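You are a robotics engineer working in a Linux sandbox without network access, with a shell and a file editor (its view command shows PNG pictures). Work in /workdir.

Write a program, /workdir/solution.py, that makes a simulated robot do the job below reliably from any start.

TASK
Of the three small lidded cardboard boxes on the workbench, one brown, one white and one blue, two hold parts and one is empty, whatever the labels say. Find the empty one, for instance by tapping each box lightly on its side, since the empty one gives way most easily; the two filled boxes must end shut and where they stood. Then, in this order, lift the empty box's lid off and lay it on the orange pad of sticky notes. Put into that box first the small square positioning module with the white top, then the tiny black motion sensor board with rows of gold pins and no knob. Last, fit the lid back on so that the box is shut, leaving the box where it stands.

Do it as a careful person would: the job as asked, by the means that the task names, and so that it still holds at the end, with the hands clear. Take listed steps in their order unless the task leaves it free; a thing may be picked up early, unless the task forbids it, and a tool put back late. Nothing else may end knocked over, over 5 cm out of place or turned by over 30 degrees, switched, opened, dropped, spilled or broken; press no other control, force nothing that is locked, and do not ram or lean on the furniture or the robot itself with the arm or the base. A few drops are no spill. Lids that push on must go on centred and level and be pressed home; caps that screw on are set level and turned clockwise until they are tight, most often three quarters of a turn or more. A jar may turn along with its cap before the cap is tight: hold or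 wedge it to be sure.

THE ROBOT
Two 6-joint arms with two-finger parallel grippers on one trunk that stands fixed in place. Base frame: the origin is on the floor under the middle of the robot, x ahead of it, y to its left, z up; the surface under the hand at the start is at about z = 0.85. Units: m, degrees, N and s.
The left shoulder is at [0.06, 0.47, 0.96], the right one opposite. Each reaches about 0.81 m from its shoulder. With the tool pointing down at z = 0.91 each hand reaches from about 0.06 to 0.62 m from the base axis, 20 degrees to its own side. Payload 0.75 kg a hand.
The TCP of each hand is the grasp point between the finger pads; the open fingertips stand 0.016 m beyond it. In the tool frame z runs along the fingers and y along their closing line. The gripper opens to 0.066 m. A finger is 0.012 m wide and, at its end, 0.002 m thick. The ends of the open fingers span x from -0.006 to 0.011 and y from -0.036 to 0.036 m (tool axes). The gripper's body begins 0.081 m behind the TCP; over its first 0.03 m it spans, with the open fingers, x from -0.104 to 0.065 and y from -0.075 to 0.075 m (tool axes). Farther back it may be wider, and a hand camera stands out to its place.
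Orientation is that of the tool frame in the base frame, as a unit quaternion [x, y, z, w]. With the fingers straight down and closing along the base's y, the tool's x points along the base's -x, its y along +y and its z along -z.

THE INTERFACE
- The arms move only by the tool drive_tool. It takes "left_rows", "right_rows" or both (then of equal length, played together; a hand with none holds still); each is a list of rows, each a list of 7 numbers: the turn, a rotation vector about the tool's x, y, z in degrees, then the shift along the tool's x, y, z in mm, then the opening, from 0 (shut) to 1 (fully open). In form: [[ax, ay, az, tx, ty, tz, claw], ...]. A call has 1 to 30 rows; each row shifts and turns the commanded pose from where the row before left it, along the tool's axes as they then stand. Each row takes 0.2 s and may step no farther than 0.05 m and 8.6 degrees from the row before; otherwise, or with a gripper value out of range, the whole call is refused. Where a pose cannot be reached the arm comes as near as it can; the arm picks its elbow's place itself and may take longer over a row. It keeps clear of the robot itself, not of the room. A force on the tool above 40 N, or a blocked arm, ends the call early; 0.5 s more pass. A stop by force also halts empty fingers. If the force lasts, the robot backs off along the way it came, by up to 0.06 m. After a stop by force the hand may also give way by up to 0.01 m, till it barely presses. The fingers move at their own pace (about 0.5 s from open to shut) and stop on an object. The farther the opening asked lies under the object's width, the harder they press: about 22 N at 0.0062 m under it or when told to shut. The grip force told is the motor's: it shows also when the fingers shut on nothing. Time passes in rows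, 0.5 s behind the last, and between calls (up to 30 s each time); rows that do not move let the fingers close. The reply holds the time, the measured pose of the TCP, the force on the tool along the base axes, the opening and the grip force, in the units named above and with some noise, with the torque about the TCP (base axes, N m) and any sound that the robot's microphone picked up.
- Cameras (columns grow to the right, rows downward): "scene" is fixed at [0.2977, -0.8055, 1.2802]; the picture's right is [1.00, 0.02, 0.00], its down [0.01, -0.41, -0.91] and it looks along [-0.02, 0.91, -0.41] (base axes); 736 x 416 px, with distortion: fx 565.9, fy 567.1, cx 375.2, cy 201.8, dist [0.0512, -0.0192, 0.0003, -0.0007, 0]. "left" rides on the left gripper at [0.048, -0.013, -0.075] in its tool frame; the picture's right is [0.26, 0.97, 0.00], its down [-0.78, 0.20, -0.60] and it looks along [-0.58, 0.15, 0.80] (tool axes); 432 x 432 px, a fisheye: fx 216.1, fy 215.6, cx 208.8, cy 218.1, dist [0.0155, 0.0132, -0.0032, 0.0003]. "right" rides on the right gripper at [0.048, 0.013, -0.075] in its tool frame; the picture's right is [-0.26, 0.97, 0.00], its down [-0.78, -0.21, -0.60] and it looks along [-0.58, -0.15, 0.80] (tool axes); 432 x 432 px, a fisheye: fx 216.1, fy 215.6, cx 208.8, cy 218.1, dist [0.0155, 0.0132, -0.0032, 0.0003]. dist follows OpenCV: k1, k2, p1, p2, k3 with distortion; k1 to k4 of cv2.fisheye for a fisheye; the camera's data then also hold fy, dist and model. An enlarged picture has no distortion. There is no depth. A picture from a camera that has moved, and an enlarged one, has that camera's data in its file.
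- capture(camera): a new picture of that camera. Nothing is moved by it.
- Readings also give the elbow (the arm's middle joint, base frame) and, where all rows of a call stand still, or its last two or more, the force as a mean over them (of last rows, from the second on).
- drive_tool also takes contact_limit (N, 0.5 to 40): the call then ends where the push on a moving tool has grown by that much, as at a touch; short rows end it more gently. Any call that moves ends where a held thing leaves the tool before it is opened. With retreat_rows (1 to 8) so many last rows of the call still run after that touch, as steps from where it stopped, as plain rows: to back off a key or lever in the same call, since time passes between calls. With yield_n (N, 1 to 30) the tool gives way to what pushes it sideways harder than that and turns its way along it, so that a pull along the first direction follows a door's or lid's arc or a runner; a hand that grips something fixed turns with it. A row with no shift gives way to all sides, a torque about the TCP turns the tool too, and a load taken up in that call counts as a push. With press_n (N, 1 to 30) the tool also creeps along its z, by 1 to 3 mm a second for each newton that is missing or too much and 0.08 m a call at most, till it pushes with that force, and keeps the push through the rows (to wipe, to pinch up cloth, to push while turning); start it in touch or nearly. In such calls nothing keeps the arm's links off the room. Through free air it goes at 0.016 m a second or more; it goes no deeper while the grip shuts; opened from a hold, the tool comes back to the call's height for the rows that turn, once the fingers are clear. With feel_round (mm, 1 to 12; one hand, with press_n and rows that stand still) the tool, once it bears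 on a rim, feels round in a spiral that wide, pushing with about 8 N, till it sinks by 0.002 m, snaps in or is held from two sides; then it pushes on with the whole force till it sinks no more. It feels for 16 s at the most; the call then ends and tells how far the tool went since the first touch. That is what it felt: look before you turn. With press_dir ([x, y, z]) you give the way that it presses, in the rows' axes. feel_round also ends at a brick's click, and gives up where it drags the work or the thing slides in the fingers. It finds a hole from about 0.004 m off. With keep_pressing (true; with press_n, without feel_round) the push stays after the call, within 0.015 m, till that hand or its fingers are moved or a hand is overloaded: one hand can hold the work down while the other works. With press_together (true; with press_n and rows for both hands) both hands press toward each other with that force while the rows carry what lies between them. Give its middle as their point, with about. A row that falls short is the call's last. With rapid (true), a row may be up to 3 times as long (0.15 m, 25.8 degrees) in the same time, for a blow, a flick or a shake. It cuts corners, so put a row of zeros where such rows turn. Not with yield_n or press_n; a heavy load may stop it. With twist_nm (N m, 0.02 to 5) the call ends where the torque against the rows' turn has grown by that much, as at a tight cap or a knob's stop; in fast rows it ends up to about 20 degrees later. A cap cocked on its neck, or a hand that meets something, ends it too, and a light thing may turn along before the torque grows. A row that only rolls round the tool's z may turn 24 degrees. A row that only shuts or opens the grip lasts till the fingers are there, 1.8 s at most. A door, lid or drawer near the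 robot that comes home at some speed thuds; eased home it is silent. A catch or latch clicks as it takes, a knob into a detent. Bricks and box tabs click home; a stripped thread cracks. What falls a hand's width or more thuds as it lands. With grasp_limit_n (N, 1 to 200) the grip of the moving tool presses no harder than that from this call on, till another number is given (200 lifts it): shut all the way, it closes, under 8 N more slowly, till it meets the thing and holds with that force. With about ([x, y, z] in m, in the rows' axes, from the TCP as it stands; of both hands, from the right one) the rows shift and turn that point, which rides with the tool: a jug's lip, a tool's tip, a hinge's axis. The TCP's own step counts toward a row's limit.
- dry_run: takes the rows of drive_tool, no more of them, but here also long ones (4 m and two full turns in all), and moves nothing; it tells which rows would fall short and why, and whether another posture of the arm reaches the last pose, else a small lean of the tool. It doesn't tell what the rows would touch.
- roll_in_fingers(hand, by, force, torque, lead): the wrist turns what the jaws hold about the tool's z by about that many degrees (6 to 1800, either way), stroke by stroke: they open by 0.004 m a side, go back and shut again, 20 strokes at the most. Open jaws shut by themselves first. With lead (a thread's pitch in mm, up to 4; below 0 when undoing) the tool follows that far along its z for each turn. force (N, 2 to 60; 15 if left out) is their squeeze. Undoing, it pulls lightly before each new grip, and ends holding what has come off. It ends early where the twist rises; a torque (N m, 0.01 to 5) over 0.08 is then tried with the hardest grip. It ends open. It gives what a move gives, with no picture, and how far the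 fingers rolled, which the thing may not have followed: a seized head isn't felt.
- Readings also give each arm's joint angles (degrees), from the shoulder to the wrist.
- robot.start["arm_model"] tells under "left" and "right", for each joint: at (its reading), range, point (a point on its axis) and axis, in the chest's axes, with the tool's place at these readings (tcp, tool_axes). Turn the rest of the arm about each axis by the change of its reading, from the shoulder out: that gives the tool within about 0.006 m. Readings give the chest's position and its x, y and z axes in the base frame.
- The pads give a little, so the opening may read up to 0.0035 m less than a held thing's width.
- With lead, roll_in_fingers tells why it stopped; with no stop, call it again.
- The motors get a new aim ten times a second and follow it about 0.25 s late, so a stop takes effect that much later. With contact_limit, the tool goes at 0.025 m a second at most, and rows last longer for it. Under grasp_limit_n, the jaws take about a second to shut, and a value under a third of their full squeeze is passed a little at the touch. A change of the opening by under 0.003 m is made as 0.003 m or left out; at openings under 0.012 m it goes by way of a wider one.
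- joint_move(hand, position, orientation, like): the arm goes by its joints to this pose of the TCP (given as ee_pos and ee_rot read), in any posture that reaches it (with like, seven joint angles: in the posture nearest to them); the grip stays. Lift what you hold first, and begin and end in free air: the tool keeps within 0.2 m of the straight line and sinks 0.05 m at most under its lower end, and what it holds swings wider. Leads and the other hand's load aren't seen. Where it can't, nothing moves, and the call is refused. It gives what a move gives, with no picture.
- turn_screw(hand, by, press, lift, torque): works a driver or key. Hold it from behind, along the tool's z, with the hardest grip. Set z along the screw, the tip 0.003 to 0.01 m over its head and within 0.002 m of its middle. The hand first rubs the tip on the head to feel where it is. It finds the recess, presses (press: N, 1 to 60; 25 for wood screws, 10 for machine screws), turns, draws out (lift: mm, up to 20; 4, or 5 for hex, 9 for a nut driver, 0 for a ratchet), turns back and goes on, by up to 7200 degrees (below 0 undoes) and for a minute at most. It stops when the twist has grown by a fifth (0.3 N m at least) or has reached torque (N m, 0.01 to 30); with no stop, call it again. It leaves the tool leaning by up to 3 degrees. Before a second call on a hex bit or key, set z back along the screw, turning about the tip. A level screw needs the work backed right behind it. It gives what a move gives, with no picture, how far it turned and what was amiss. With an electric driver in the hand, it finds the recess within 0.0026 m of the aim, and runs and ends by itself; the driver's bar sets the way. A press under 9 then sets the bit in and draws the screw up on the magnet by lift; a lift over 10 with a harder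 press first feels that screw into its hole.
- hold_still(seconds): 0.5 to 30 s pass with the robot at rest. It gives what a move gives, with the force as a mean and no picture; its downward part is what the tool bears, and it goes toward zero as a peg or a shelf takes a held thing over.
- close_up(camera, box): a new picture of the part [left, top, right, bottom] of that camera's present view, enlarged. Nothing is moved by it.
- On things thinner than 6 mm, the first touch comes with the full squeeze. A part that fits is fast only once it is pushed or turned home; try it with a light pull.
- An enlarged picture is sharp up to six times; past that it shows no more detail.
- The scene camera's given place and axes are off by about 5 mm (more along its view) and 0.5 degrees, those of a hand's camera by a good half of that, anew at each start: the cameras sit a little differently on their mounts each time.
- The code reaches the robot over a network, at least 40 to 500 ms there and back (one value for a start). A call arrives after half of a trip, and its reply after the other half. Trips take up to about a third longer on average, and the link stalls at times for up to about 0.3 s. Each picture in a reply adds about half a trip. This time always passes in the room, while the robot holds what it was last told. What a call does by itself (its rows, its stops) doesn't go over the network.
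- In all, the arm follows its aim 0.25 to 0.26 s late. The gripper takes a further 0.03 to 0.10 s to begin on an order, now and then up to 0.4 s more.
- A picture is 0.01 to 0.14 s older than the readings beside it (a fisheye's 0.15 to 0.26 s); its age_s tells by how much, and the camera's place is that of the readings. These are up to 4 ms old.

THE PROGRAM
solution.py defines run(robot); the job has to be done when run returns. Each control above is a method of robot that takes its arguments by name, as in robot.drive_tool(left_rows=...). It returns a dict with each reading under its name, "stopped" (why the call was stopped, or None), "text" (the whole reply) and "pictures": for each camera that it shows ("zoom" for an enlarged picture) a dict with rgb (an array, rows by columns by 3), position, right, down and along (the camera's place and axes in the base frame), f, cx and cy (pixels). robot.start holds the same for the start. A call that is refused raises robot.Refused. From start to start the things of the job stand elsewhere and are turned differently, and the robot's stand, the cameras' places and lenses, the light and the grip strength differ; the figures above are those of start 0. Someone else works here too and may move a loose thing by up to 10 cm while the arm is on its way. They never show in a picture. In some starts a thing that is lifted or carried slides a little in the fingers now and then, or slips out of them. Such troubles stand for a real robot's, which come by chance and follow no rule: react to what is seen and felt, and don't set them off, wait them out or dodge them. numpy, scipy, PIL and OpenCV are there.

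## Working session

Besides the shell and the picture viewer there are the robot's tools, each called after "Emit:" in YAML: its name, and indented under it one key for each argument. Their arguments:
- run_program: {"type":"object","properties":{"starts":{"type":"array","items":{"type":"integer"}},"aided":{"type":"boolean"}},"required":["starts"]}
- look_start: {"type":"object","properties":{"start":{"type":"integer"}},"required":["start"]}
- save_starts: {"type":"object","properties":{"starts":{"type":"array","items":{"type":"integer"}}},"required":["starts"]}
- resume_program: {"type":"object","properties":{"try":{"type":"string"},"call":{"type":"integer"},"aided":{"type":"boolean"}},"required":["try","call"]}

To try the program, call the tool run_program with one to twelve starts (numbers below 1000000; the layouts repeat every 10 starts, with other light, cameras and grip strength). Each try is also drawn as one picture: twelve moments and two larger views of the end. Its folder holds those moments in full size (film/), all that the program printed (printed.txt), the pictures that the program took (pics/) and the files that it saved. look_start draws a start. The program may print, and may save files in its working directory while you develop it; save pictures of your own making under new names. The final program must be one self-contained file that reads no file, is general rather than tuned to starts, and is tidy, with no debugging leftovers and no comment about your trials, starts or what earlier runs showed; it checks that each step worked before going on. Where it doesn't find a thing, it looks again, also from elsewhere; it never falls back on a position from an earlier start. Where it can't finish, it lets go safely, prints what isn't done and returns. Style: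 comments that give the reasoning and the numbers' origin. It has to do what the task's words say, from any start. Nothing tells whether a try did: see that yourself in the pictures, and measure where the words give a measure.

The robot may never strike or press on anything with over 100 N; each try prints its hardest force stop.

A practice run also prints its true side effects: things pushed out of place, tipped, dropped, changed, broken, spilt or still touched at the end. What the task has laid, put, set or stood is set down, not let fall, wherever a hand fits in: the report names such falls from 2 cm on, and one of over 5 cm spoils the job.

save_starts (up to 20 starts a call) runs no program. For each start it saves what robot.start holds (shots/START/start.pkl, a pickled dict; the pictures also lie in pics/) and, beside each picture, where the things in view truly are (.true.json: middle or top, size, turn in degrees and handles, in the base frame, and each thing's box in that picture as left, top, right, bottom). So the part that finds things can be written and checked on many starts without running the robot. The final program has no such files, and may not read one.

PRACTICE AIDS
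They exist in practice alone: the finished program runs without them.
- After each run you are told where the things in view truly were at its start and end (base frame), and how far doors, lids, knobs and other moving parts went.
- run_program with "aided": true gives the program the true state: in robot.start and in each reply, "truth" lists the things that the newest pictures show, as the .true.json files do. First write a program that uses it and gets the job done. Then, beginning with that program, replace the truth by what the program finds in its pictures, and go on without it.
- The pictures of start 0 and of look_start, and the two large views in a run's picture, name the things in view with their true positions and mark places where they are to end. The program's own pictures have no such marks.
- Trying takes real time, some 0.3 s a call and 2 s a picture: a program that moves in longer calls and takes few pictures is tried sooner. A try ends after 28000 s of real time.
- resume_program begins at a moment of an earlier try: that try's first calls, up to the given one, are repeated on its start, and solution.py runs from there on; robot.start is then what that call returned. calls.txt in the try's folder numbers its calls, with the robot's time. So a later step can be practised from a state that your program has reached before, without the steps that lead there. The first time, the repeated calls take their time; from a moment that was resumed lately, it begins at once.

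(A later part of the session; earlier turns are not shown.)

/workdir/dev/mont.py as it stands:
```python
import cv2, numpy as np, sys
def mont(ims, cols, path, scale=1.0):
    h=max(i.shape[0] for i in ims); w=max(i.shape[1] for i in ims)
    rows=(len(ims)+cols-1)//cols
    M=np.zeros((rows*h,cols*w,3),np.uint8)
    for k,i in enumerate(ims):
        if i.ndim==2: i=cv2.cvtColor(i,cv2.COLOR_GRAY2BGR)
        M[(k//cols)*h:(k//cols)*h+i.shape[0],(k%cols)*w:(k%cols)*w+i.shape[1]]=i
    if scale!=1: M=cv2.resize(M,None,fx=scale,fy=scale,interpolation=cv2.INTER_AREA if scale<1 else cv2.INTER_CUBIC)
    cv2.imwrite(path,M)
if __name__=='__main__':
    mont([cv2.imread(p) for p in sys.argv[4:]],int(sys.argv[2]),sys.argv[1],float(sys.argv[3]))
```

View /workdir/dev/m1.png

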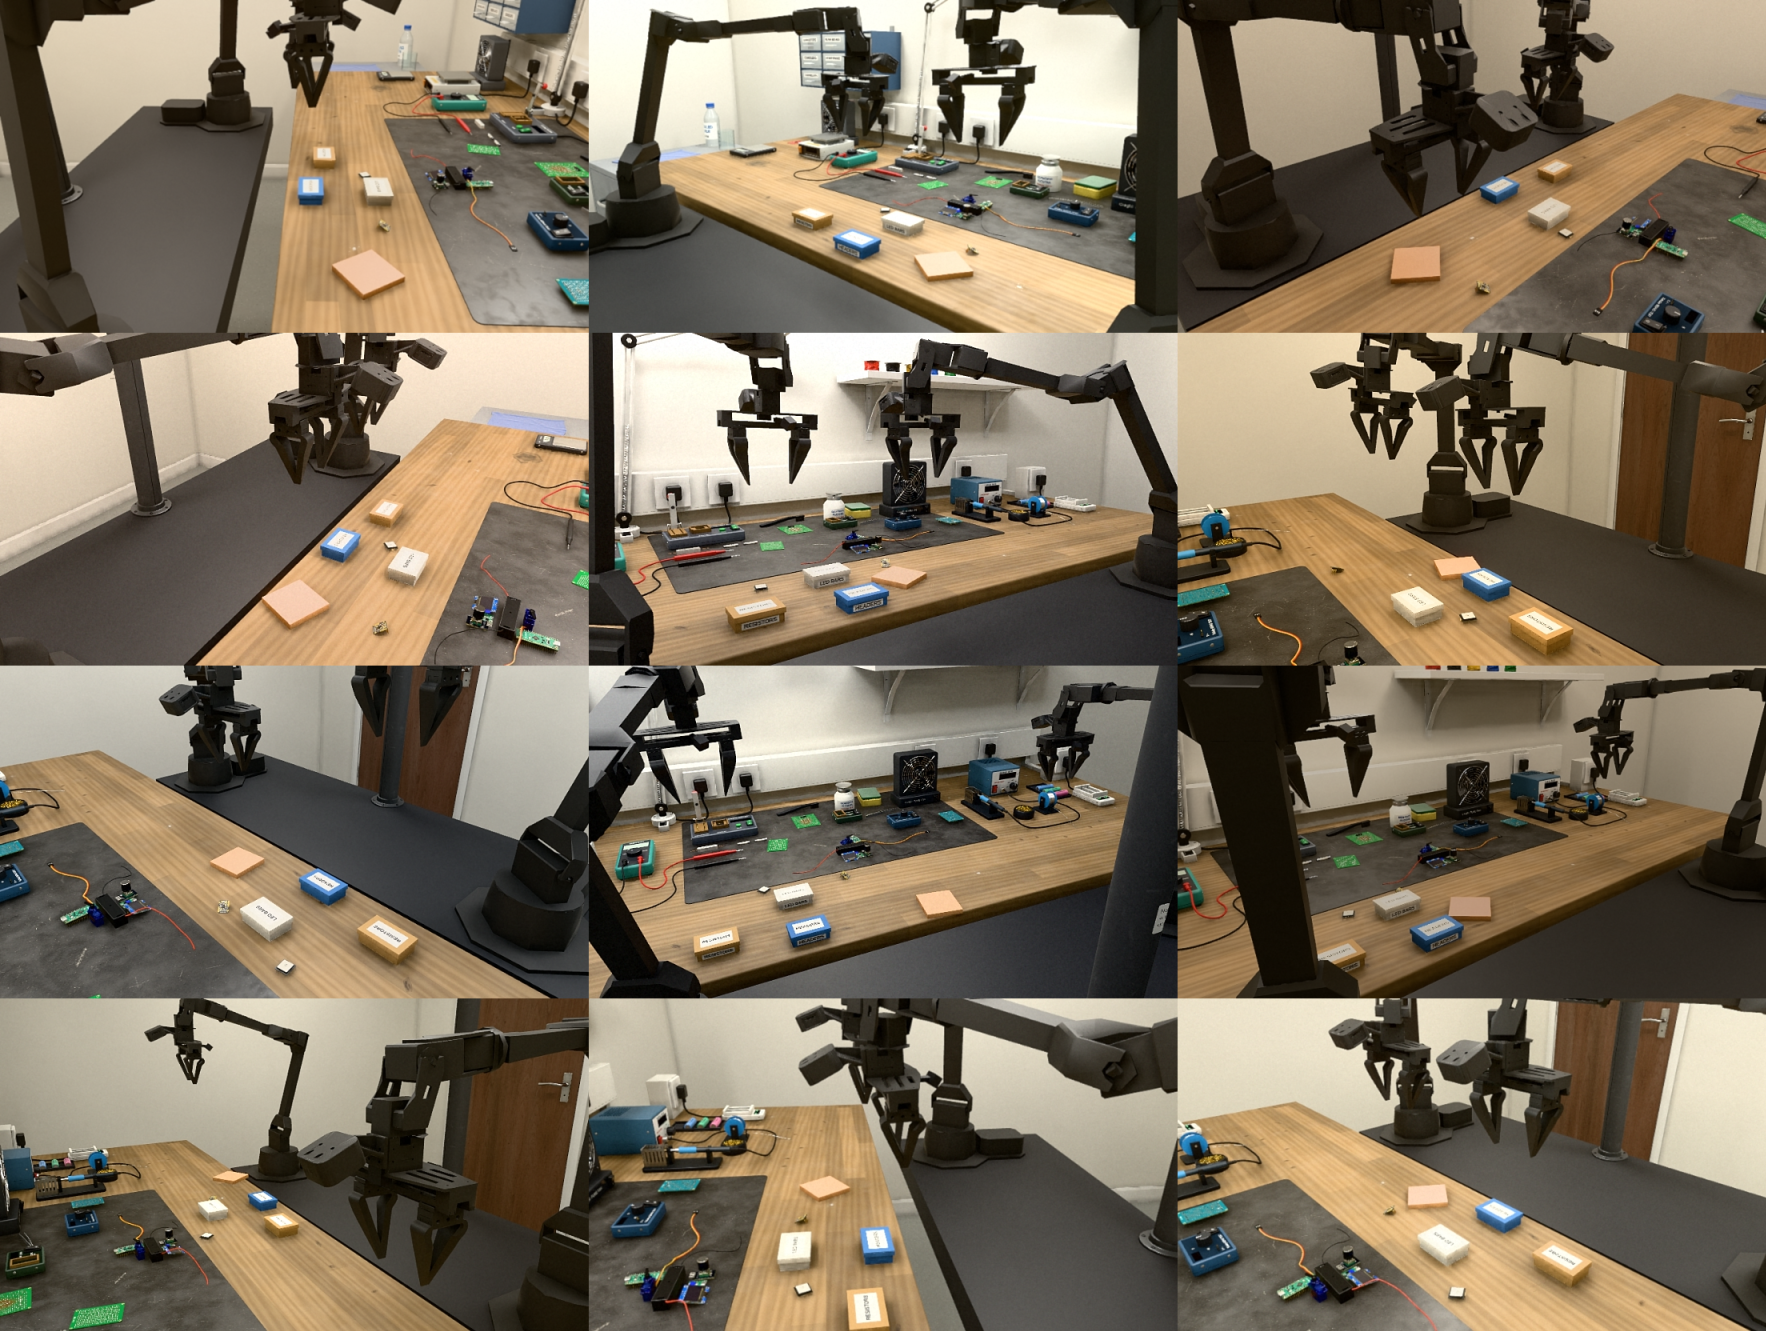

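View /workdir/dev/m2.png

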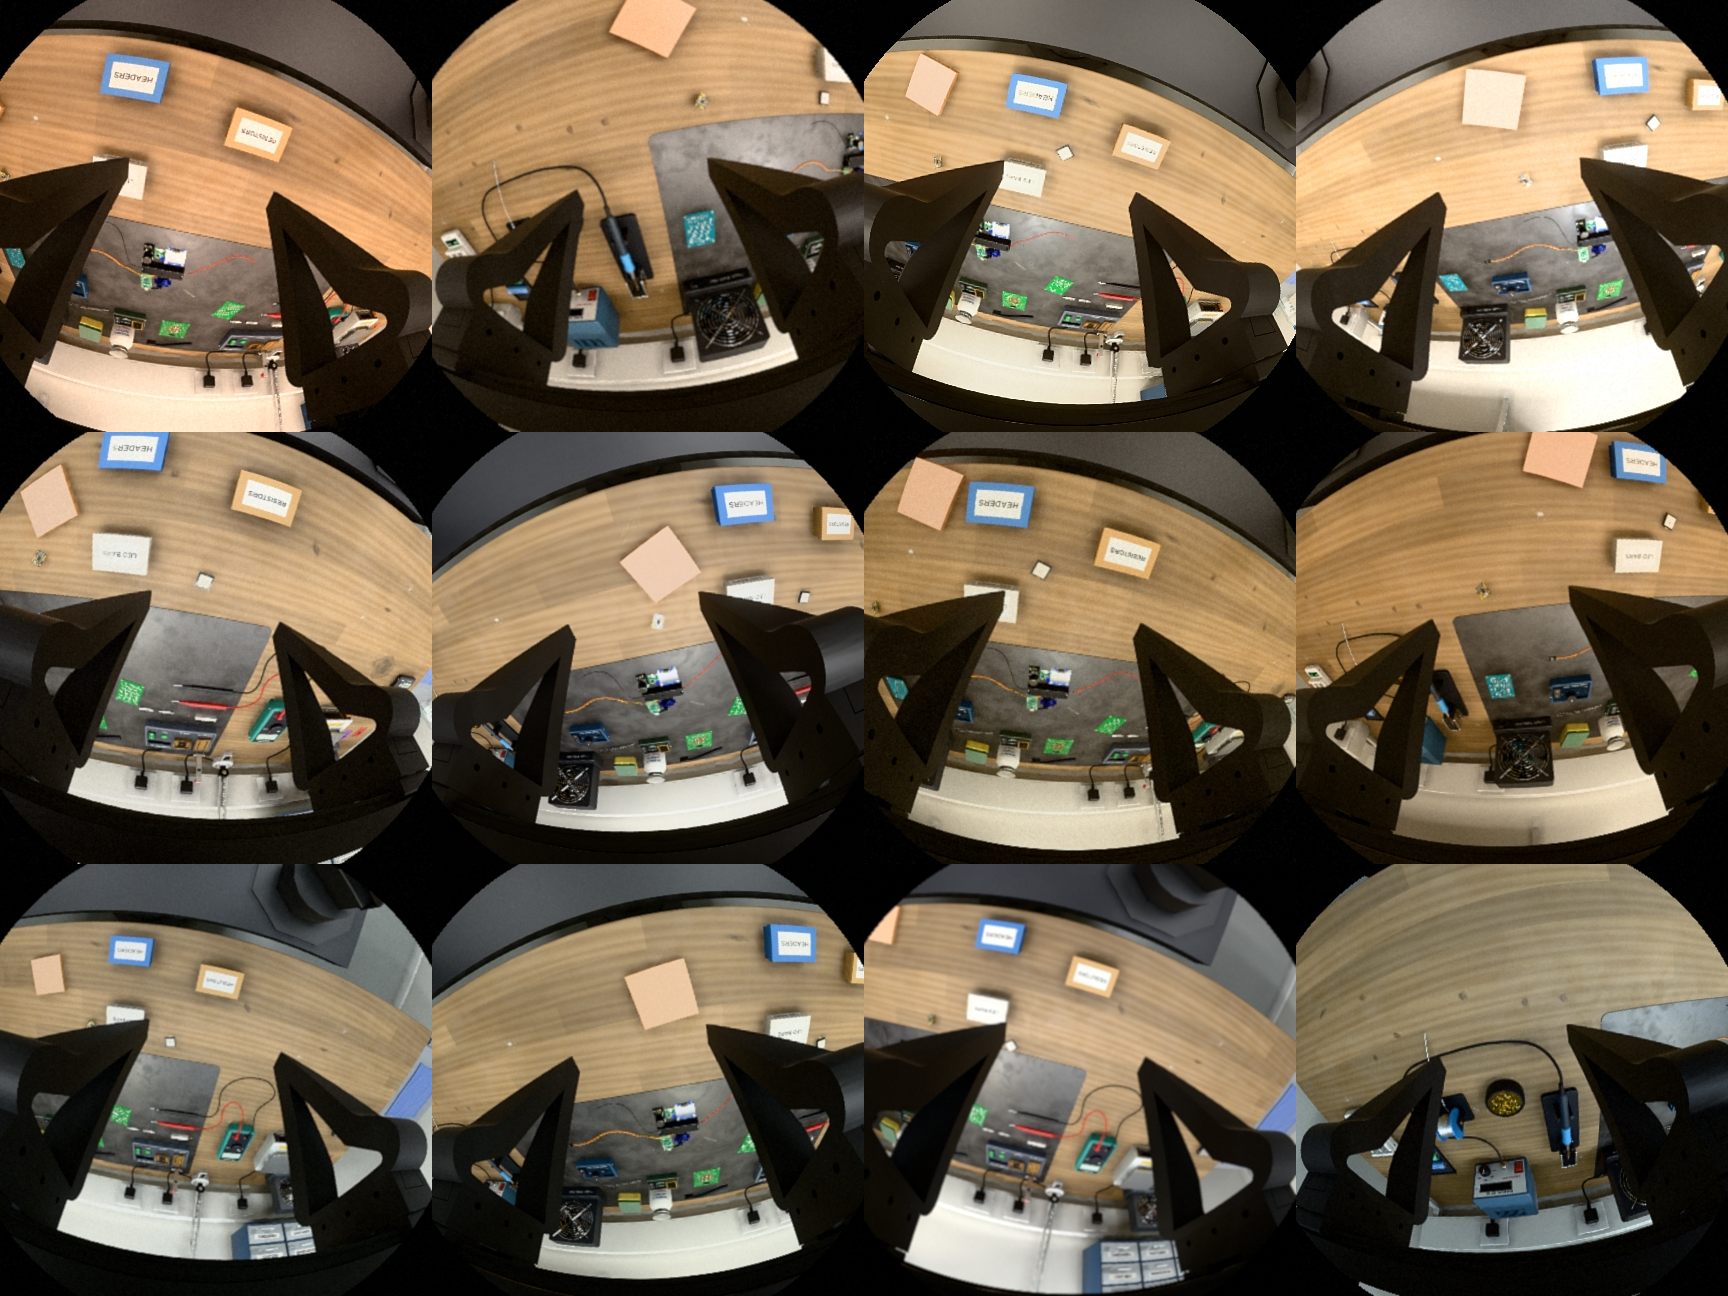

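```bash
cd /workdir; cat > solution.py <<'E'
import numpy as np, pickle, os, sys, time
from scipy.spatial.transform import Rotation as Rot
def show(r):
    print(r['text']); print('  stopped',r['stopped'],'pics',{k:(v['rgb'].shape,v['f']) for k,v in r['pictures'].items()}, [k for k in r if k not in ('text',)] if not hasattr(show,'d') else '')
    show.d=1
def run(robot):
    print(os.getcwd(), os.listdir('.'), sys.version, os.path.exists('/workdir/dev/mont.py'), dir(robot))
    s=robot.start
    print(s.get('truth'))
    p=np.array(s['left_ee_pos']); R=Rot.from_quat(s['left_ee_rot'])
    tgt=np.array([0.35,0.09,0.93])
    d=R.inv().apply(tgt-p)*1000
    r=robot.drive_tool(left_rows=[[0,0,0,*(d/8),1]]*8); show(r)
    r=robot.hold_still(seconds=1); show(r)
    r=robot.drive_tool(left_rows=[[0,0,0,0,0,0,1]]*2); show(r)
    r=robot.capture(camera='left'); show(r)
    r=robot.close_up(camera='left',box=[108,20,324,236]); show(r)
    z=r['pictures']['zoom']; print({k:v for k,v in z.items() if k!='rgb'})
    print(r.get('truth'))
    r=robot.close_up(camera='left',box=[108,120,180,192]); show(r)
    r=robot.close_up(camera='scene',box=[400,200,584,304]); show(r)
    r=robot.drive_tool(left_rows=[[0,0,0,0,0,0,0]]*2); show(r)
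    r=robot.close_up(camera='left',box=[160,120,280,240]); show(r)
    r=robot.dry_run(left_rows=[[0,0,0,0,-200,0,0]]); show(r)
E
```

```text
(no output)
```

Emit:
run_program:
  starts: [3]
  aided: true

```text
start 3: the program ran to its end; ended at 9 s after 10 calls; force stops 0; side effects: none; picture: runs/003_start3/film.png
truly, at the start (base frame, m): box lid middle [0.38, 0.044, 0.869], turned -90.0 degrees; sticky notes middle [0.256, -0.132, 0.855], turned -22.0 degrees; positioning module middle [0.328, 0.102, 0.853], turned 42.0 degrees; parts box middle [0.38, 0.044, 0.861], turned -90.0 degrees; motion sensor board middle [0.392, -0.116, 0.856], turned -65.0 degrees; box lid middle [0.25, 0.044, 0.869], turned -90.0 degrees; parts box middle [0.25, 0.044, 0.861], turned -90.0 degrees; box lid middle [0.28, 0.204, 0.869], turned -90.0 degrees; parts box middle [0.28, 0.204, 0.861], turned -90.0 degrees; black lead middle [0.499, -0.083, 0.864]; red lead middle [0.503, 0.095, 0.865]; encoder knob middle [0.509, -0.031, 0.875], turned to 0.0 degrees (shut 0.0, open 360.0); rotary encoder middle [0.513, -0.031, 0.859], turned -87.0 degrees; display module middle [0.513, 0.016, 0.854], turned -88.0 degrees; protective film middle [0.513, 0.012, 0.86], turned -88.0 degrees; charger board middle [0.516, -0.01, 0.854], turned -89.0 degrees
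truly, at the end (base frame, m): 
truly, parts that move: encoder knob turns from 0 (shut) to 360 (open) degrees: 0 at the start, 0 to 0 on the way, 0 at the end
.002]
left_ft_force: [-1.3, 1.7, 3.5]
left_mean force: [-1.6, 1.28, 4.1]
left_torque: [0.33, 0.18, 0.0]
left_grip_width: 0.0659
left_grip_force: 0.0
left_joint angles: [52.8, 26.6, 0.0, 76.3, 0.0, 77.4, 52.7]
left_elbow: [0.1741, 0.3211, 1.2022]
right_ee_pos: [0.267, -0.1132, 1.0859]
right_ee_rot: [-0.001, 1.0, -0.005, -0.003]
right_ft_force: [-0.5, -1.9, -2.0]
right_mean force: [-0.38, -1.3, -1.38]
right_torque: [0.12, -0.07, 0.03]
right_grip_width: 0.0659
right_grip_force: 0.1
right_joint angles: [59.9, 11.5, 0.0, 70.1, 0.0, 99.1, 59.8]
right_elbow: [0.1189, -0.3681, 1.2419]
left joints allow a turn about the tool's z of: [220.0, -120.0]
chest position: [0.0001, -0.0001, 0.96]
chest axes: [[1.0, 0.0, 0.0], [0.0, 1.0, 0.0], [0.0, 0.0, 1.0]]
  stopped None pics {} 
taken
  stopped None pics {'left': ((432, 432, 3), 216.1)} 
1.29 times; it has an f, cx and cy of its own
  stopped None pics {'zoom': ((432, 432, 3), 278.1)} 
{'position': array([0.3013, 0.077 , 1.0089]), 'right': array([-0.2549,  0.9669,  0.0058]), 'down': array([0.7783, 0.2016, 0.5947]), 'along': array([ 0.5739,  0.1561, -0.8039]), 'f': 278.1, 'cx': 197.7, 'cy': 404.7, 'age_s': 0.229}
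[]
4.94 times; it has an f, cx and cy of its own
  stopped None pics {'zoom': ((432, 432, 3), 1067.4)} 
4.02 times; it has an f, cx and cy of its own
  stopped None pics {'zoom': ((416, 736, 3), 2223.2)} 
clock: 7.9
left_ee_pos: [0.35, 0.0889, 0.9323]
left_ee_rot: [0.0, 1.0, 0.002, -0.001]
left_ft_force: [3.9, -6.3, 4.8]
left_mean force: [2.92, -4.94, 4.64]
left_torque: [0.37, 0.14, -0.01]
left_grip_width: 0.0
left_grip_force: 23.1
left_joint angles: [52.7, 26.6, 0.0, 76.7, 0.0, 76.9, 52.7]
left_elbow: [0.1741, 0.321, 1.201]
right_ee_pos: [0.2669, -0.1131, 1.086]
right_ee_rot: [-0.001, 1.0, -0.005, -0.003]
right_ft_force: [0.0, -1.1, -1.0]
right_mean force: [-0.66, -1.34, -1.16]
right_torque: [0.13, -0.02, 0.04]
right_grip_width: 0.0659
right_grip_force: 0.0
right_joint angles: [59.9, 11.5, 0.0, 70.1, 0.0, 99.1, 59.8]
right_elbow: [0.1189, -0.3681, 1.2419]
left joints allow a turn about the tool's z of: [220.0, -120.0]
chest position: [0.0001, -0.0001, 0.96]
chest axes: [[1.0, 0.0, 0.0], [0.0, 1.0, 0.0], [0.0, 0.0, 1.0]]
  stopped None pics {} 
3.26 times; it has an f, cx and cy of its own
  stopped None pics {'zoom': ((432, 432, 3), 705.1)} 
left hand would fall short: row 1 (row 1: the arm is stretched; short by 0.081 m and 0.0 degrees; no clear posture reaches the last pose from here)
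  stopped None pics {}
```

```bash
cd /workdir; ls -R runs/003_start3; head -c 5000 runs/003_start3/printed.txt; cat runs/003_start3/calls.txt
```

```text
runs/003_start3:
calls.txt
film
film.png
pics
printed.txt
solution.py

runs/003_start3/film:
00_0s.png
01_0s.png
02_0s.png
03_5s.png
04_5s.png
05_5s.png
06_5s.png
07_5s.png
08_5s.png
09_9s.png
10_9s.png
11_9s.png

runs/003_start3/pics:
000_left.json
000_left.png
000_right.json
000_right.png
000_scene.json
000_scene.png
005_left.json
005_left.png
006_zoom.json
006_zoom.png
007_zoom.json
007_zoom.png
008_zoom.json
008_zoom.png
010_zoom.json
010_zoom.png
/workdir/runs/003_start3 ['.link', 'solution.py', 'printed.txt', 'pics'] 3.13.15 (main, Aug  5 2026, 12:25:43) [GCC 15.3.0] True ['Refused', '__class__', '__copy__', '__deepcopy__', '__delattr__', '__dict__', '__dir__', '__doc__', '__eq__', '__firstlineno__', '__format__', '__ge__', '__getattr__', '__getattribute__', '__getstate__', '__gt__', '__hash__', '__init__', '__init_subclass__', '__le__', '__lt__', '__module__', '__ne__', '__new__', '__reduce__', '__reduce_ex__', '__repr__', '__setattr__', '__sizeof__', '__static_attributes__', '__str__', '__subclasshook__', '__weakref__', '_answer', '_n', 'start']
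[{'name': 'box lid', 'centre': [0.38, 0.044, 0.869], 'size': [0.074, 0.048, 0.008], 'yaw': -90.0, 'tilt': 0, 'foot_top_z': [0.865, 0.873]}, {'name': 'sticky notes', 'centre': [0.256, -0.132, 0.855], 'size': [0.076, 0.076, 0.01], 'yaw': -22.0, 'tilt': 0, 'foot_top_z': [0.85, 0.86]}, {'name': 'positioning module', 'centre': [0.328, 0.102, 0.853], 'size': [0.022, 0.023, 0.006], 'yaw': 42.0, 'tilt': 0, 'foot_top_z': [0.85, 0.856]}, {'name': 'parts box', 'centre': [0.38, 0.044, 0.861], 'size': [0.07, 0.044, 0.022], 'yaw': -90.0, 'tilt': 0, 'foot_top_z': [0.85, 0.872]}, {'name': 'motion sensor board', 'centre': [0.392, -0.116, 0.856], 'size': [0.018, 0.023, 0.013], 'yaw': -65.0, 'tilt': 1, 'foot_top_z': [0.85, 0.863]}, {'name': 'box lid', 'centre': [0.25, 0.044, 0.869], 'size': [0.074, 0.048, 0.008], 'yaw': -90.0, 'tilt': 0, 'foot_top_z': [0.865, 0.873]}, {'name': 'parts box', 'centre': [0.25, 0.044, 0.861], 'size': [0.07, 0.044, 0.022], 'yaw': -90.0, 'tilt': 0, 'foot_top_z': [0.85, 0.872]}, {'name': 'box lid', 'centre': [0.28, 0.204, 0.869], 'size': [0.074, 0.048, 0.008], 'yaw': -90.0, 'tilt': 0, 'foot_top_z': [0.865, 0.873]}, {'name': 'parts box', 'centre': [0.28, 0.204, 0.861], 'size': [0.07, 0.044, 0.022], 'yaw': -90.0, 'tilt': 0, 'foot_top_z': [0.85, 0.872]}, {'name': 'black lead', 'centre': [0.499, -0.083, 0.864], 'corners': [[0.544, -0.039, 0.867], [0.544, -0.039, 0.867], [0.474, -0.124, 0.853], [0.477, -0.138, 0.853]], 'top_z': 0.876}, {'name': 'red lead', 'centre': [0.503, 0.095, 0.865], 'corners': [[0.54, 0.039, 0.867], [0.495, 0.165, 0.854], [0.495, 0.165, 0.854], [0.54, 0.039, 0.867]], 'top_z': 0.879}, {'name': 'encoder knob', 'centre': [0.509, -0.031, 0.875], 'handles': [[0.509, -0.031, 0.876]], 'moves': 'turns', 'axis': [0.0, 0.0, -1.0], 'pivot': [0.509, -0.031,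 0.852], 'now': 0.0, 'shut_open': [0.0, 360.0]}, {'name': 'rotary encoder', 'centre': [0.513, -0.031, 0.859], 'size': [0.019, 0.034, 0.015], 'yaw': -87.0, 'tilt': 0, 'foot_top_z': [0.852, 0.867]}, {'name': 'display module', 'centre': [0.513, 0.016, 0.854], 'size': [0.035, 0.033, 0.011], 'yaw': -88.0, 'tilt': 13, 'foot_top_z': [0.845, 0.863]}, {'name': 'protective film', 'centre': [0.513, 0.012, 0.86], 'size': [0.041, 0.018, 0.0], 'yaw': -88.0, 'tilt': 13, 'foot_top_z': [0.858, 0.862]}, {'name': 'charger board', 'centre': [0.516, -0.01, 0.854], 'size': [0.02, 0.024, 0.004], 'yaw': -89.0, 'tilt': 0, 'foot_top_z': [0.852, 0.856]}]
clock: 2.2
left_ee_pos: [0.3489, 0.0888, 0.9361]
left_ee_rot: [0.0, 1.0, 0.003, -0.001]
left_ft_force: [-1.7, 1.8, 4.4]
left_torque: [0.32, 0.23, 0.0]
left_grip_width: 0.0659
left_grip_force: 0.0
left_joint angles: [52.8, 26.5, 0.0, 76.3, 0.0, 77.6, 52.8]
left_elbow: [0.1728, 0.321, 1.202]
right_ee_pos: [0.267, -0.1132, 1.0859]
right_ee_rot: [0.0, 1.0, -0.005, -0.003]
right_ft_force: [-1.4, -2.0, -1.6]
right_torque: [0.19, -0.05, 0.02]
right_grip_width: 0.0659
right_grip_force: 0.0
right_joint angles: [59.9, 11.5, 0.0, 70.1, 0.0, 99.1, 59.8]
right_elbow: [0.1189, -0.3681, 1.2419]
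left joints allow a turn about the tool's z of: [220.0, -120.0]
chest position: [0.0001, -0.0001, 0.96]
chest axes: [[1.0, 0.0, 0.0], [0.0, 1.0, 0.0], [0.0, 0.0, 1.0]]
  stopped None pics {} ['stopped', 'clock', 'left_ee_pos', 'left_ee_rot', 'left_ft_force', 'left_torque', 'left_grip_width', 'left_grip_force', 'left_joint angles', 'left_elbow', 'right_ee_pos', 'right_ee_rot', 'right_ft_force', 'right_torque', 'right_grip_width', 'right_grip_force', 'right_joint angles', 'right_elbow', "left joints allow a turn about the tool's z of", 'chest position', 'chest axes', 'truth', 'pictures']
clock: 4.0
left_ee_pos: [0.3497, 0.0888, 0.935]
left_ee_rot: [0.0, 1.0, 0.003, -0.001]
left_ft_force: [-2.6, 1.3, 4.1]
left_mean force: [-1.51, 0.86, 4.32]
left_torque: [0.33, 0.25, 0.02]
left_grip_width: 0.0659
left_grip_force: 0.1
left_joint angles: [52.8, 26.6, 0.0, 76.3, 0.0, 77.4, 52.7]
left_elbow: [0.1728, 0.321, 1.202]
right_ee_pos: [0.267, -0.1132, 1.0859]
right_ee_rot: [0.0, 1.0, -0.005, -0.003]
right_ft_force: [-0.6, -2.0, -1.8]
right_mean force: [-0.57, -1.83, -1.55]
right_torque: [0.14, -0.03, 0.04]
right_grip_width: 0.0659
right_grip_force: 0.1
right_joint angles: [59.9, 11.5, 0.0, 70.1, 0.0, 99.1, 59.8]
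right_elbow: [0.1189, -0.3681, 1.2419]
chest position: [0.0001, -0.0001, 0.96]
chest axes: [[1.0, 0.0, 0.0], [0.0, 1.0, 0.0], [0.0, 0.0, 1.0]]
  1 2.2 s drive_tool
2 4.0 s hold_still
3 5.1 s drive_tool
4 5.3 s capture
5 5.6 s close_up
6 5.9 s close_up
7 6.2 s close_up
8 7.9 s drive_tool
9 8.1 s close_up
10 8.4 s dry_run
```

```bash
cd /workdir/runs/003_start3/pics; python3 ../../../dev/mont.py ../../../dev/m1.png 3 1 005_left.png 006_zoom.png 007_zoom.png 010_zoom.png 008_zoom.png; cat 007_zoom.json; echo; cat 008_zoom.json; echo; cat 010_zoom.json; echo; cat 005_left.json
```

```text
{"position": [0.3013, 0.077, 1.0089], "right": [-0.2549, 0.9669, 0.0059], "down": [0.7783, 0.2016, 0.5946], "along": [0.5739, 0.1562, -0.8039], "f": 1067.4, "cx": 575.8, "cy": 562.3, "age_s": 0.227}
{"position": [0.5372, -0.6052, 1.3195], "right": [0.8638, 0.5038, 0.0], "down": [0.2287, -0.3922, -0.891], "along": [-0.4488, 0.7697, -0.454], "f": 2223.2, "cx": -98.5, "cy": 7.2, "age_s": 0.078}
{"position": [0.3014, 0.0771, 1.0067], "right": [-0.2552, 0.9669, 0.0037], "down": [0.7777, 0.2029, 0.595], "along": [0.5745, 0.1547, -0.8037], "f": 705.1, "cx": 173.4, "cy": 357.0, "age_s": 0.229}
{"position": [0.3013, 0.077, 1.009], "right": [-0.2548, 0.967, 0.0057], "down": [0.7783, 0.2016, 0.5947], "along": [0.574, 0.156, -0.8039], "f": 216.1, "cx": 208.8, "cy": 218.1, "fy": 215.6, "dist": [0.0155, 0.0132, -0.0032, 0.0003], "model": "fisheye", "age_s": 0.208}
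```

View /workdir/dev/m1.png

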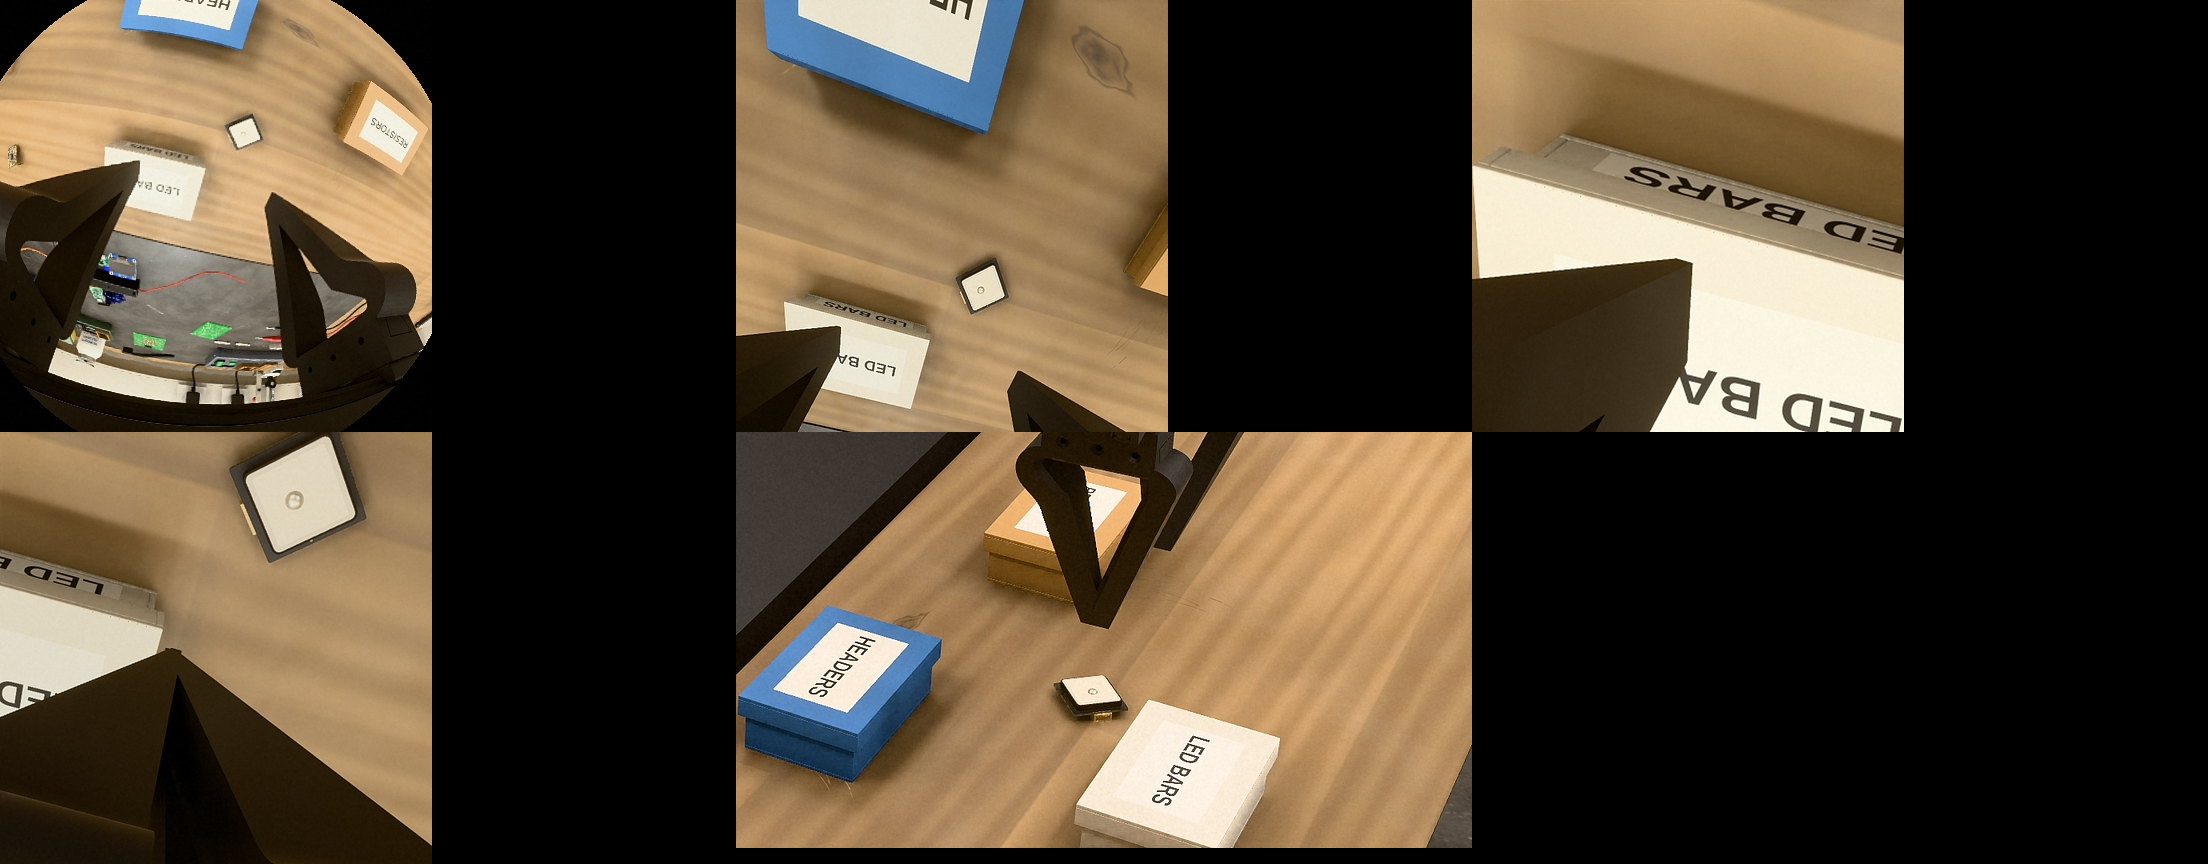

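```bash
cd /workdir; cat > dev/x.py <<'E'
"""experiment helpers"""
import numpy as np, pickle, cv2
from scipy.spatial.transform import Rotation as Rot
np.set_printoptions(precision=4,suppress=True,linewidth=160)
def down(yaw):
    "tool pointing down, tool x at this heading (deg)"
    a=np.radians(yaw); x=np.array([np.cos(a),np.sin(a),0]); z=np.array([0,0,-1.]); return np.c_[x,np.cross(z,x),z]
def project(pic,P):
    P=np.atleast_2d(P)-pic['position']; c=P@np.c_[pic['right'],pic['down'],pic['along']]
    if pic.get('model')=='fisheye':
        r=np.hypot(c[:,0],c[:,1])+1e-12; th=np.arctan2(r,c[:,2]); k=pic['dist']
        d=th*(1+k[0]*th**2+k[1]*th**4+k[2]*th**6+k[3]*th**8)/r
        return np.c_[pic['cx']+pic['f']*c[:,0]*d,pic['cy']+pic['fy']*c[:,1]*d]
    return np.c_[pic['cx']+pic['f']*c[:,0]/c[:,2],pic['cy']+pic.get('fy',pic['f'])*c[:,1]/c[:,2]]
class A:
    def __init__(s,robot,side):
        s.r=robot; s.side=side; s.log=[]; s.grip=1; s.upd(robot.start); s.cp=s.p.copy(); s.cR=s.R.copy()
    def upd(s,r):
        if s.side+'_ee_pos' in r:
            s.last=r; s.p=np.array(r[s.side+'_ee_pos']); s.R=Rot.from_quat(r[s.side+'_ee_rot']).as_matrix()
    def cmd(s,p=None,R=None,grip=None,step=0.03,n=None,still=0,**kw):
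        "move the commanded pose"
        p=s.cp if p is None else np.array(p,float); R=s.cR if R is None else R
        if grip is not None: s.grip=grip
        rv=Rot.from_matrix(s.cR.T@R).as_rotvec()
        n=n or int(max(1,np.ceil(np.linalg.norm(p-s.cp)/step),np.ceil(np.degrees(np.linalg.norm(rv))/8)))
        rows=[]; Rk=s.cR
        for k in range(n):
            rows.append([*np.degrees(rv/n),*(Rk.T@(p-s.cp)/n*1000),s.grip]); Rk=Rk@Rot.from_rotvec(rv/n).as_matrix()
        rows+=[[0,0,0,0,0,0,s.grip]]*still
        rows=[[float(v) for v in r] for r in rows]
        r=s.r.drive_tool(**{s.side+'_rows':rows},**kw); s.upd(r); s.cp=p.copy(); s.cR=R.copy()
        if r['stopped']: print('STOP',r['stopped'])
        return r
    def say(s,tag=''):
        r=s.last
        print(tag,'t',r['clock'],'p',s.p,'err mm',np.round((s.p-s.cp)*1000,1),'rot err',np.round(np.degrees(Rot.from_matrix(s.R@s.cR.T).as_rotvec()),2),'F',r.get(s.side+'_mean force',r[s.side+'_ft_force']),'w',r[s.side+'_grip_width'],r[s.side+'_grip_force'],{k:v for k,v in r.items() if 'sound' in k or 'hear' in k or 'mic' in k})
    def hold(s,t):
        r=s.r.hold_still(seconds=t); s.upd(r); return r
    def pic(s,box=None,tag='',cam=None):
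        cam=cam or s.side
        r=s.r.capture(camera=cam) if box is None else s.r.close_up(camera=cam,box=[int(b) for b in box])
        p=list(r['pictures'].values())[0]
        s.log.append(dict(tag=tag,pic=p,p=s.p.copy(),R=s.R.copy(),cp=s.cp.copy(),cR=s.cR.copy(),last={k:v for k,v in s.last.items() if k not in('pictures','text')},truth=r.get('truth'),cam=cam))
        return p
    def save(s,name='log.pkl'):
        pickle.dump(dict(log=s.log,start=s.r.start),open(name,'wb'))
E
cat > solution.py <<'E'
import sys; sys.path.insert(0,'/workdir/dev')
from x import *
def run(robot):
    a=A(robot,'left')
    T=robot.start['truth']
    lid=[t for t in T if t['name']=='box lid' and abs(t['centre'][0]-0.25)<0.01][0]
    c=np.array(lid['centre'])
    a.cmd([c[0],c[1],0.96],down(90)); a.say('arr')
    a.cmd([c[0],c[1],0.92]); a.say('arr')
    for i in range(4):
        a.hold(0.7); a.say('hold')
    a.pic(tag='full')
    box=[110,30,330,250]
    a.pic(box,'base')
    for ax in range(3):
        for st in [1,1,1,1,1,1,-1,-1,-1,-1,-1,-1,-1,-1,2]:
            d=np.zeros(3); d[ax]=st/1000
            a.cmd(a.cp+d,still=1); a.say(f'ax{ax} {st}')
            a.pic(box,f'ax{ax} {st}')
    a.pic([100,100,300,180],'aspect')
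    a.save()
E
```

```text
(no output)
```

Emit:
run_program:
  starts: [3]
  aided: true

```text
start 3: the program ran to its end; ended at 76 s after 99 calls; force stops 0; side effects: none; picture: runs/004_start3/film.png
truly, at the start (base frame, m): box lid middle [0.38, 0.044, 0.869], turned -90.0 degrees; sticky notes middle [0.256, -0.132, 0.855], turned -22.0 degrees; positioning module middle [0.328, 0.102, 0.853], turned 42.0 degrees; parts box middle [0.38, 0.044, 0.861], turned -90.0 degrees; motion sensor board middle [0.392, -0.116, 0.856], turned -65.0 degrees; box lid middle [0.25, 0.044, 0.869], turned -90.0 degrees; parts box middle [0.25, 0.044, 0.861], turned -90.0 degrees; box lid middle [0.28, 0.204, 0.869], turned -90.0 degrees; parts box middle [0.28, 0.204, 0.861], turned -90.0 degrees; black lead middle [0.499, -0.083, 0.864]; red lead middle [0.503, 0.095, 0.865]; encoder knob middle [0.509, -0.031, 0.875], turned to 0.0 degrees (shut 0.0, open 360.0); rotary encoder middle [0.513, -0.031, 0.859], turned -87.0 degrees; display module middle [0.513, 0.016, 0.854], turned -88.0 degrees; protective film middle [0.513, 0.012, 0.86], turned -88.0 degrees; charger board middle [0.516, -0.01, 0.854], turned -89.0 degrees
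truly, at the end (base frame, m): box lid middle [0.38, 0.044, 0.869], turned -90.0 degrees; sticky notes middle [0.256, -0.132, 0.855], turned -22.0 degrees; positioning module middle [0.328, 0.102, 0.853], turned 42.0 degrees; parts box middle [0.38, 0.044, 0.861], turned -90.0 degrees; motion sensor board middle [0.392, -0.116, 0.856], turned -65.0 degrees; box lid middle [0.25, 0.044, 0.869], turned -90.0 degrees; parts box middle [0.25, 0.044, 0.861], turned -90.0 degrees; box lid middle [0.28, 0.204, 0.869], turned -90.0 degrees; parts box middle [0.28, 0.204, 0.861], turned -90.0 degrees; red lead middle [0.503, 0.095, 0.865]; display module middle [0.513, 0.016, 0.854], turned -88.0 degrees; encoder knob middle [0.509, -0.031, 0.875], turned to 0.0 degrees (shut 0.0, open 360.0); protective film middle [0.513, 0.012, 0.86], turned -88.0 degrees; rotary encoder middle [0.513, -0.031, 0.859], turned -87.0 degrees; charger board middle [0.516, -0.01, 0.854], turned -89.0 degrees; black lead middle [0.499, -0.083, 0.864]
truly, parts that move: encoder knob turns from 0 (shut) to 360 (open) degrees: 0 at the start, 0 to 0 on the way, 0 at the end
.0464 0.9177] err mm [ 0.4  1.4 -2.3] rot err [ 0.16 -0.16  0.08] F [-5.4, 12.5, -4.2] w 0.0659 0.1 {}
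ax1 -1 t 49.3 p [0.2505 0.0452 0.9189] err mm [ 0.5  1.2 -1.1] rot err [-0.   -0.32  0.08] F [-5.9, 13.6, -4.2] w 0.0659 0.1 {}
ax1 -1 t 50.8 p [0.2505 0.0449 0.9192] err mm [ 0.5  1.9 -0.8] rot err [-0.   -0.32  0.08] F [-4.9, 11.4, -3.2] w 0.0659 0.0 {}
ax1 -1 t 52.2 p [0.2511 0.0436 0.9213] err mm [1.1 1.6 1.3] rot err [-0.24 -0.4   0.08] F [-6.2, 16.4, -3.6] w 0.0659 0.1 {}
ax1 2 t 53.7 p [0.2511 0.0434 0.9215] err mm [ 1.1 -0.6  1.5] rot err [-0.24 -0.41  0.  ] F [-1.2, 4.2, -0.5] w 0.0659 0.0 {}
ax2 1 t 55.1 p [0.251  0.0435 0.9215] err mm [ 1.  -0.5  0.5] rot err [-0.24 -0.41  0.  ] F [-1.8, 5.1, -1.1] w 0.0659 0.0 {}
ax2 1 t 56.5 p [0.2508 0.0439 0.9215] err mm [ 0.8 -0.1 -0.5] rot err [-0.16 -0.32  0.  ] F [-1.9, 4.0, -1.4] w 0.0659 0.2 {}
ax2 1 t 58.0 p [0.2508 0.0441 0.9216] err mm [ 0.8  0.1 -1.4] rot err [-0.   -0.32  0.  ] F [-1.3, 3.4, -2.2] w 0.0659 0.0 {}
ax2 1 t 59.5 p [0.2508 0.044  0.9217] err mm [ 0.8  0.  -2.3] rot err [-0.   -0.32  0.  ] F [-0.3, 2.5, -3.1] w 0.0659 0.1 {}
ax2 1 t 60.9 p [0.2506 0.0445 0.9218] err mm [ 0.6  0.5 -3.2] rot err [ 0.24 -0.24  0.  ] F [-3.7, 7.1, -3.4] w 0.0659 0.0 {}
ax2 1 t 62.4 p [0.2505 0.0447 0.9221] err mm [ 0.5  0.7 -3.9] rot err [ 0.32 -0.16  0.  ] F [-3.5, 7.8, -4.4] w 0.0659 0.0 {}
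ax2 -1 t 63.8 p [0.2506 0.0445 0.9223] err mm [ 0.6  0.5 -2.7] rot err [ 0.32 -0.16  0.  ] F [-0.9, 1.8, -2.4] w 0.0659 0.1 {}
ax2 -1 t 65.3 p [0.2507 0.0445 0.9225] err mm [ 0.7  0.5 -1.5] rot err [ 0.32 -0.16  0.08] F [-0.6, -1.0, -0.8] w 0.0659 0.1 {}
ax2 -1 t 66.7 p [0.2505 0.0445 0.9226] err mm [ 0.5  0.5 -0.4] rot err [ 0.08 -0.24  0.  ] F [1.7, -2.7, 2.1] w 0.0659 0.0 {}
ax2 -1 t 68.2 p [0.2506 0.0441 0.9225] err mm [0.6 0.1 0.5] rot err [-0.   -0.32  0.  ] F [1.1, -1.0, 2.9] w 0.0659 0.1 {}
ax2 -1 t 69.6 p [0.2509 0.0435 0.9224] err mm [ 0.9 -0.5  1.4] rot err [-0.08 -0.24  0.  ] F [-0.2, -0.7, 3.1] w 0.0659 0.1 {}
ax2 -1 t 71.1 p [0.2511 0.0429 0.9222] err mm [ 1.1 -1.1  2.2] rot err [-0.24 -0.41  0.  ] F [2.8, -6.1, 5.4] w 0.0659 0.1 {}
ax2 -1 t 72.5 p [0.2511 0.0431 0.9219] err mm [ 1.1 -0.9  2.9] rot err [-0.24 -0.41  0.  ] F [0.7, -2.1, 3.4] w 0.0659 0.0 {}
ax2 -1 t 74.0 p [0.251  0.0431 0.9217] err mm [ 1.  -0.9  3.7] rot err [-0.24 -0.41  0.  ] F [1.9, -2.1, 3.2] w 0.0659 0.1 {}
ax2 2 t 75.4 p [0.2511 0.0433 0.9215] err mm [ 1.1 -0.7  1.5] rot err [-0.24 -0.41  0.  ] F [-0.9, 1.0, 0.3] w 0.0659 0.1 {}
```

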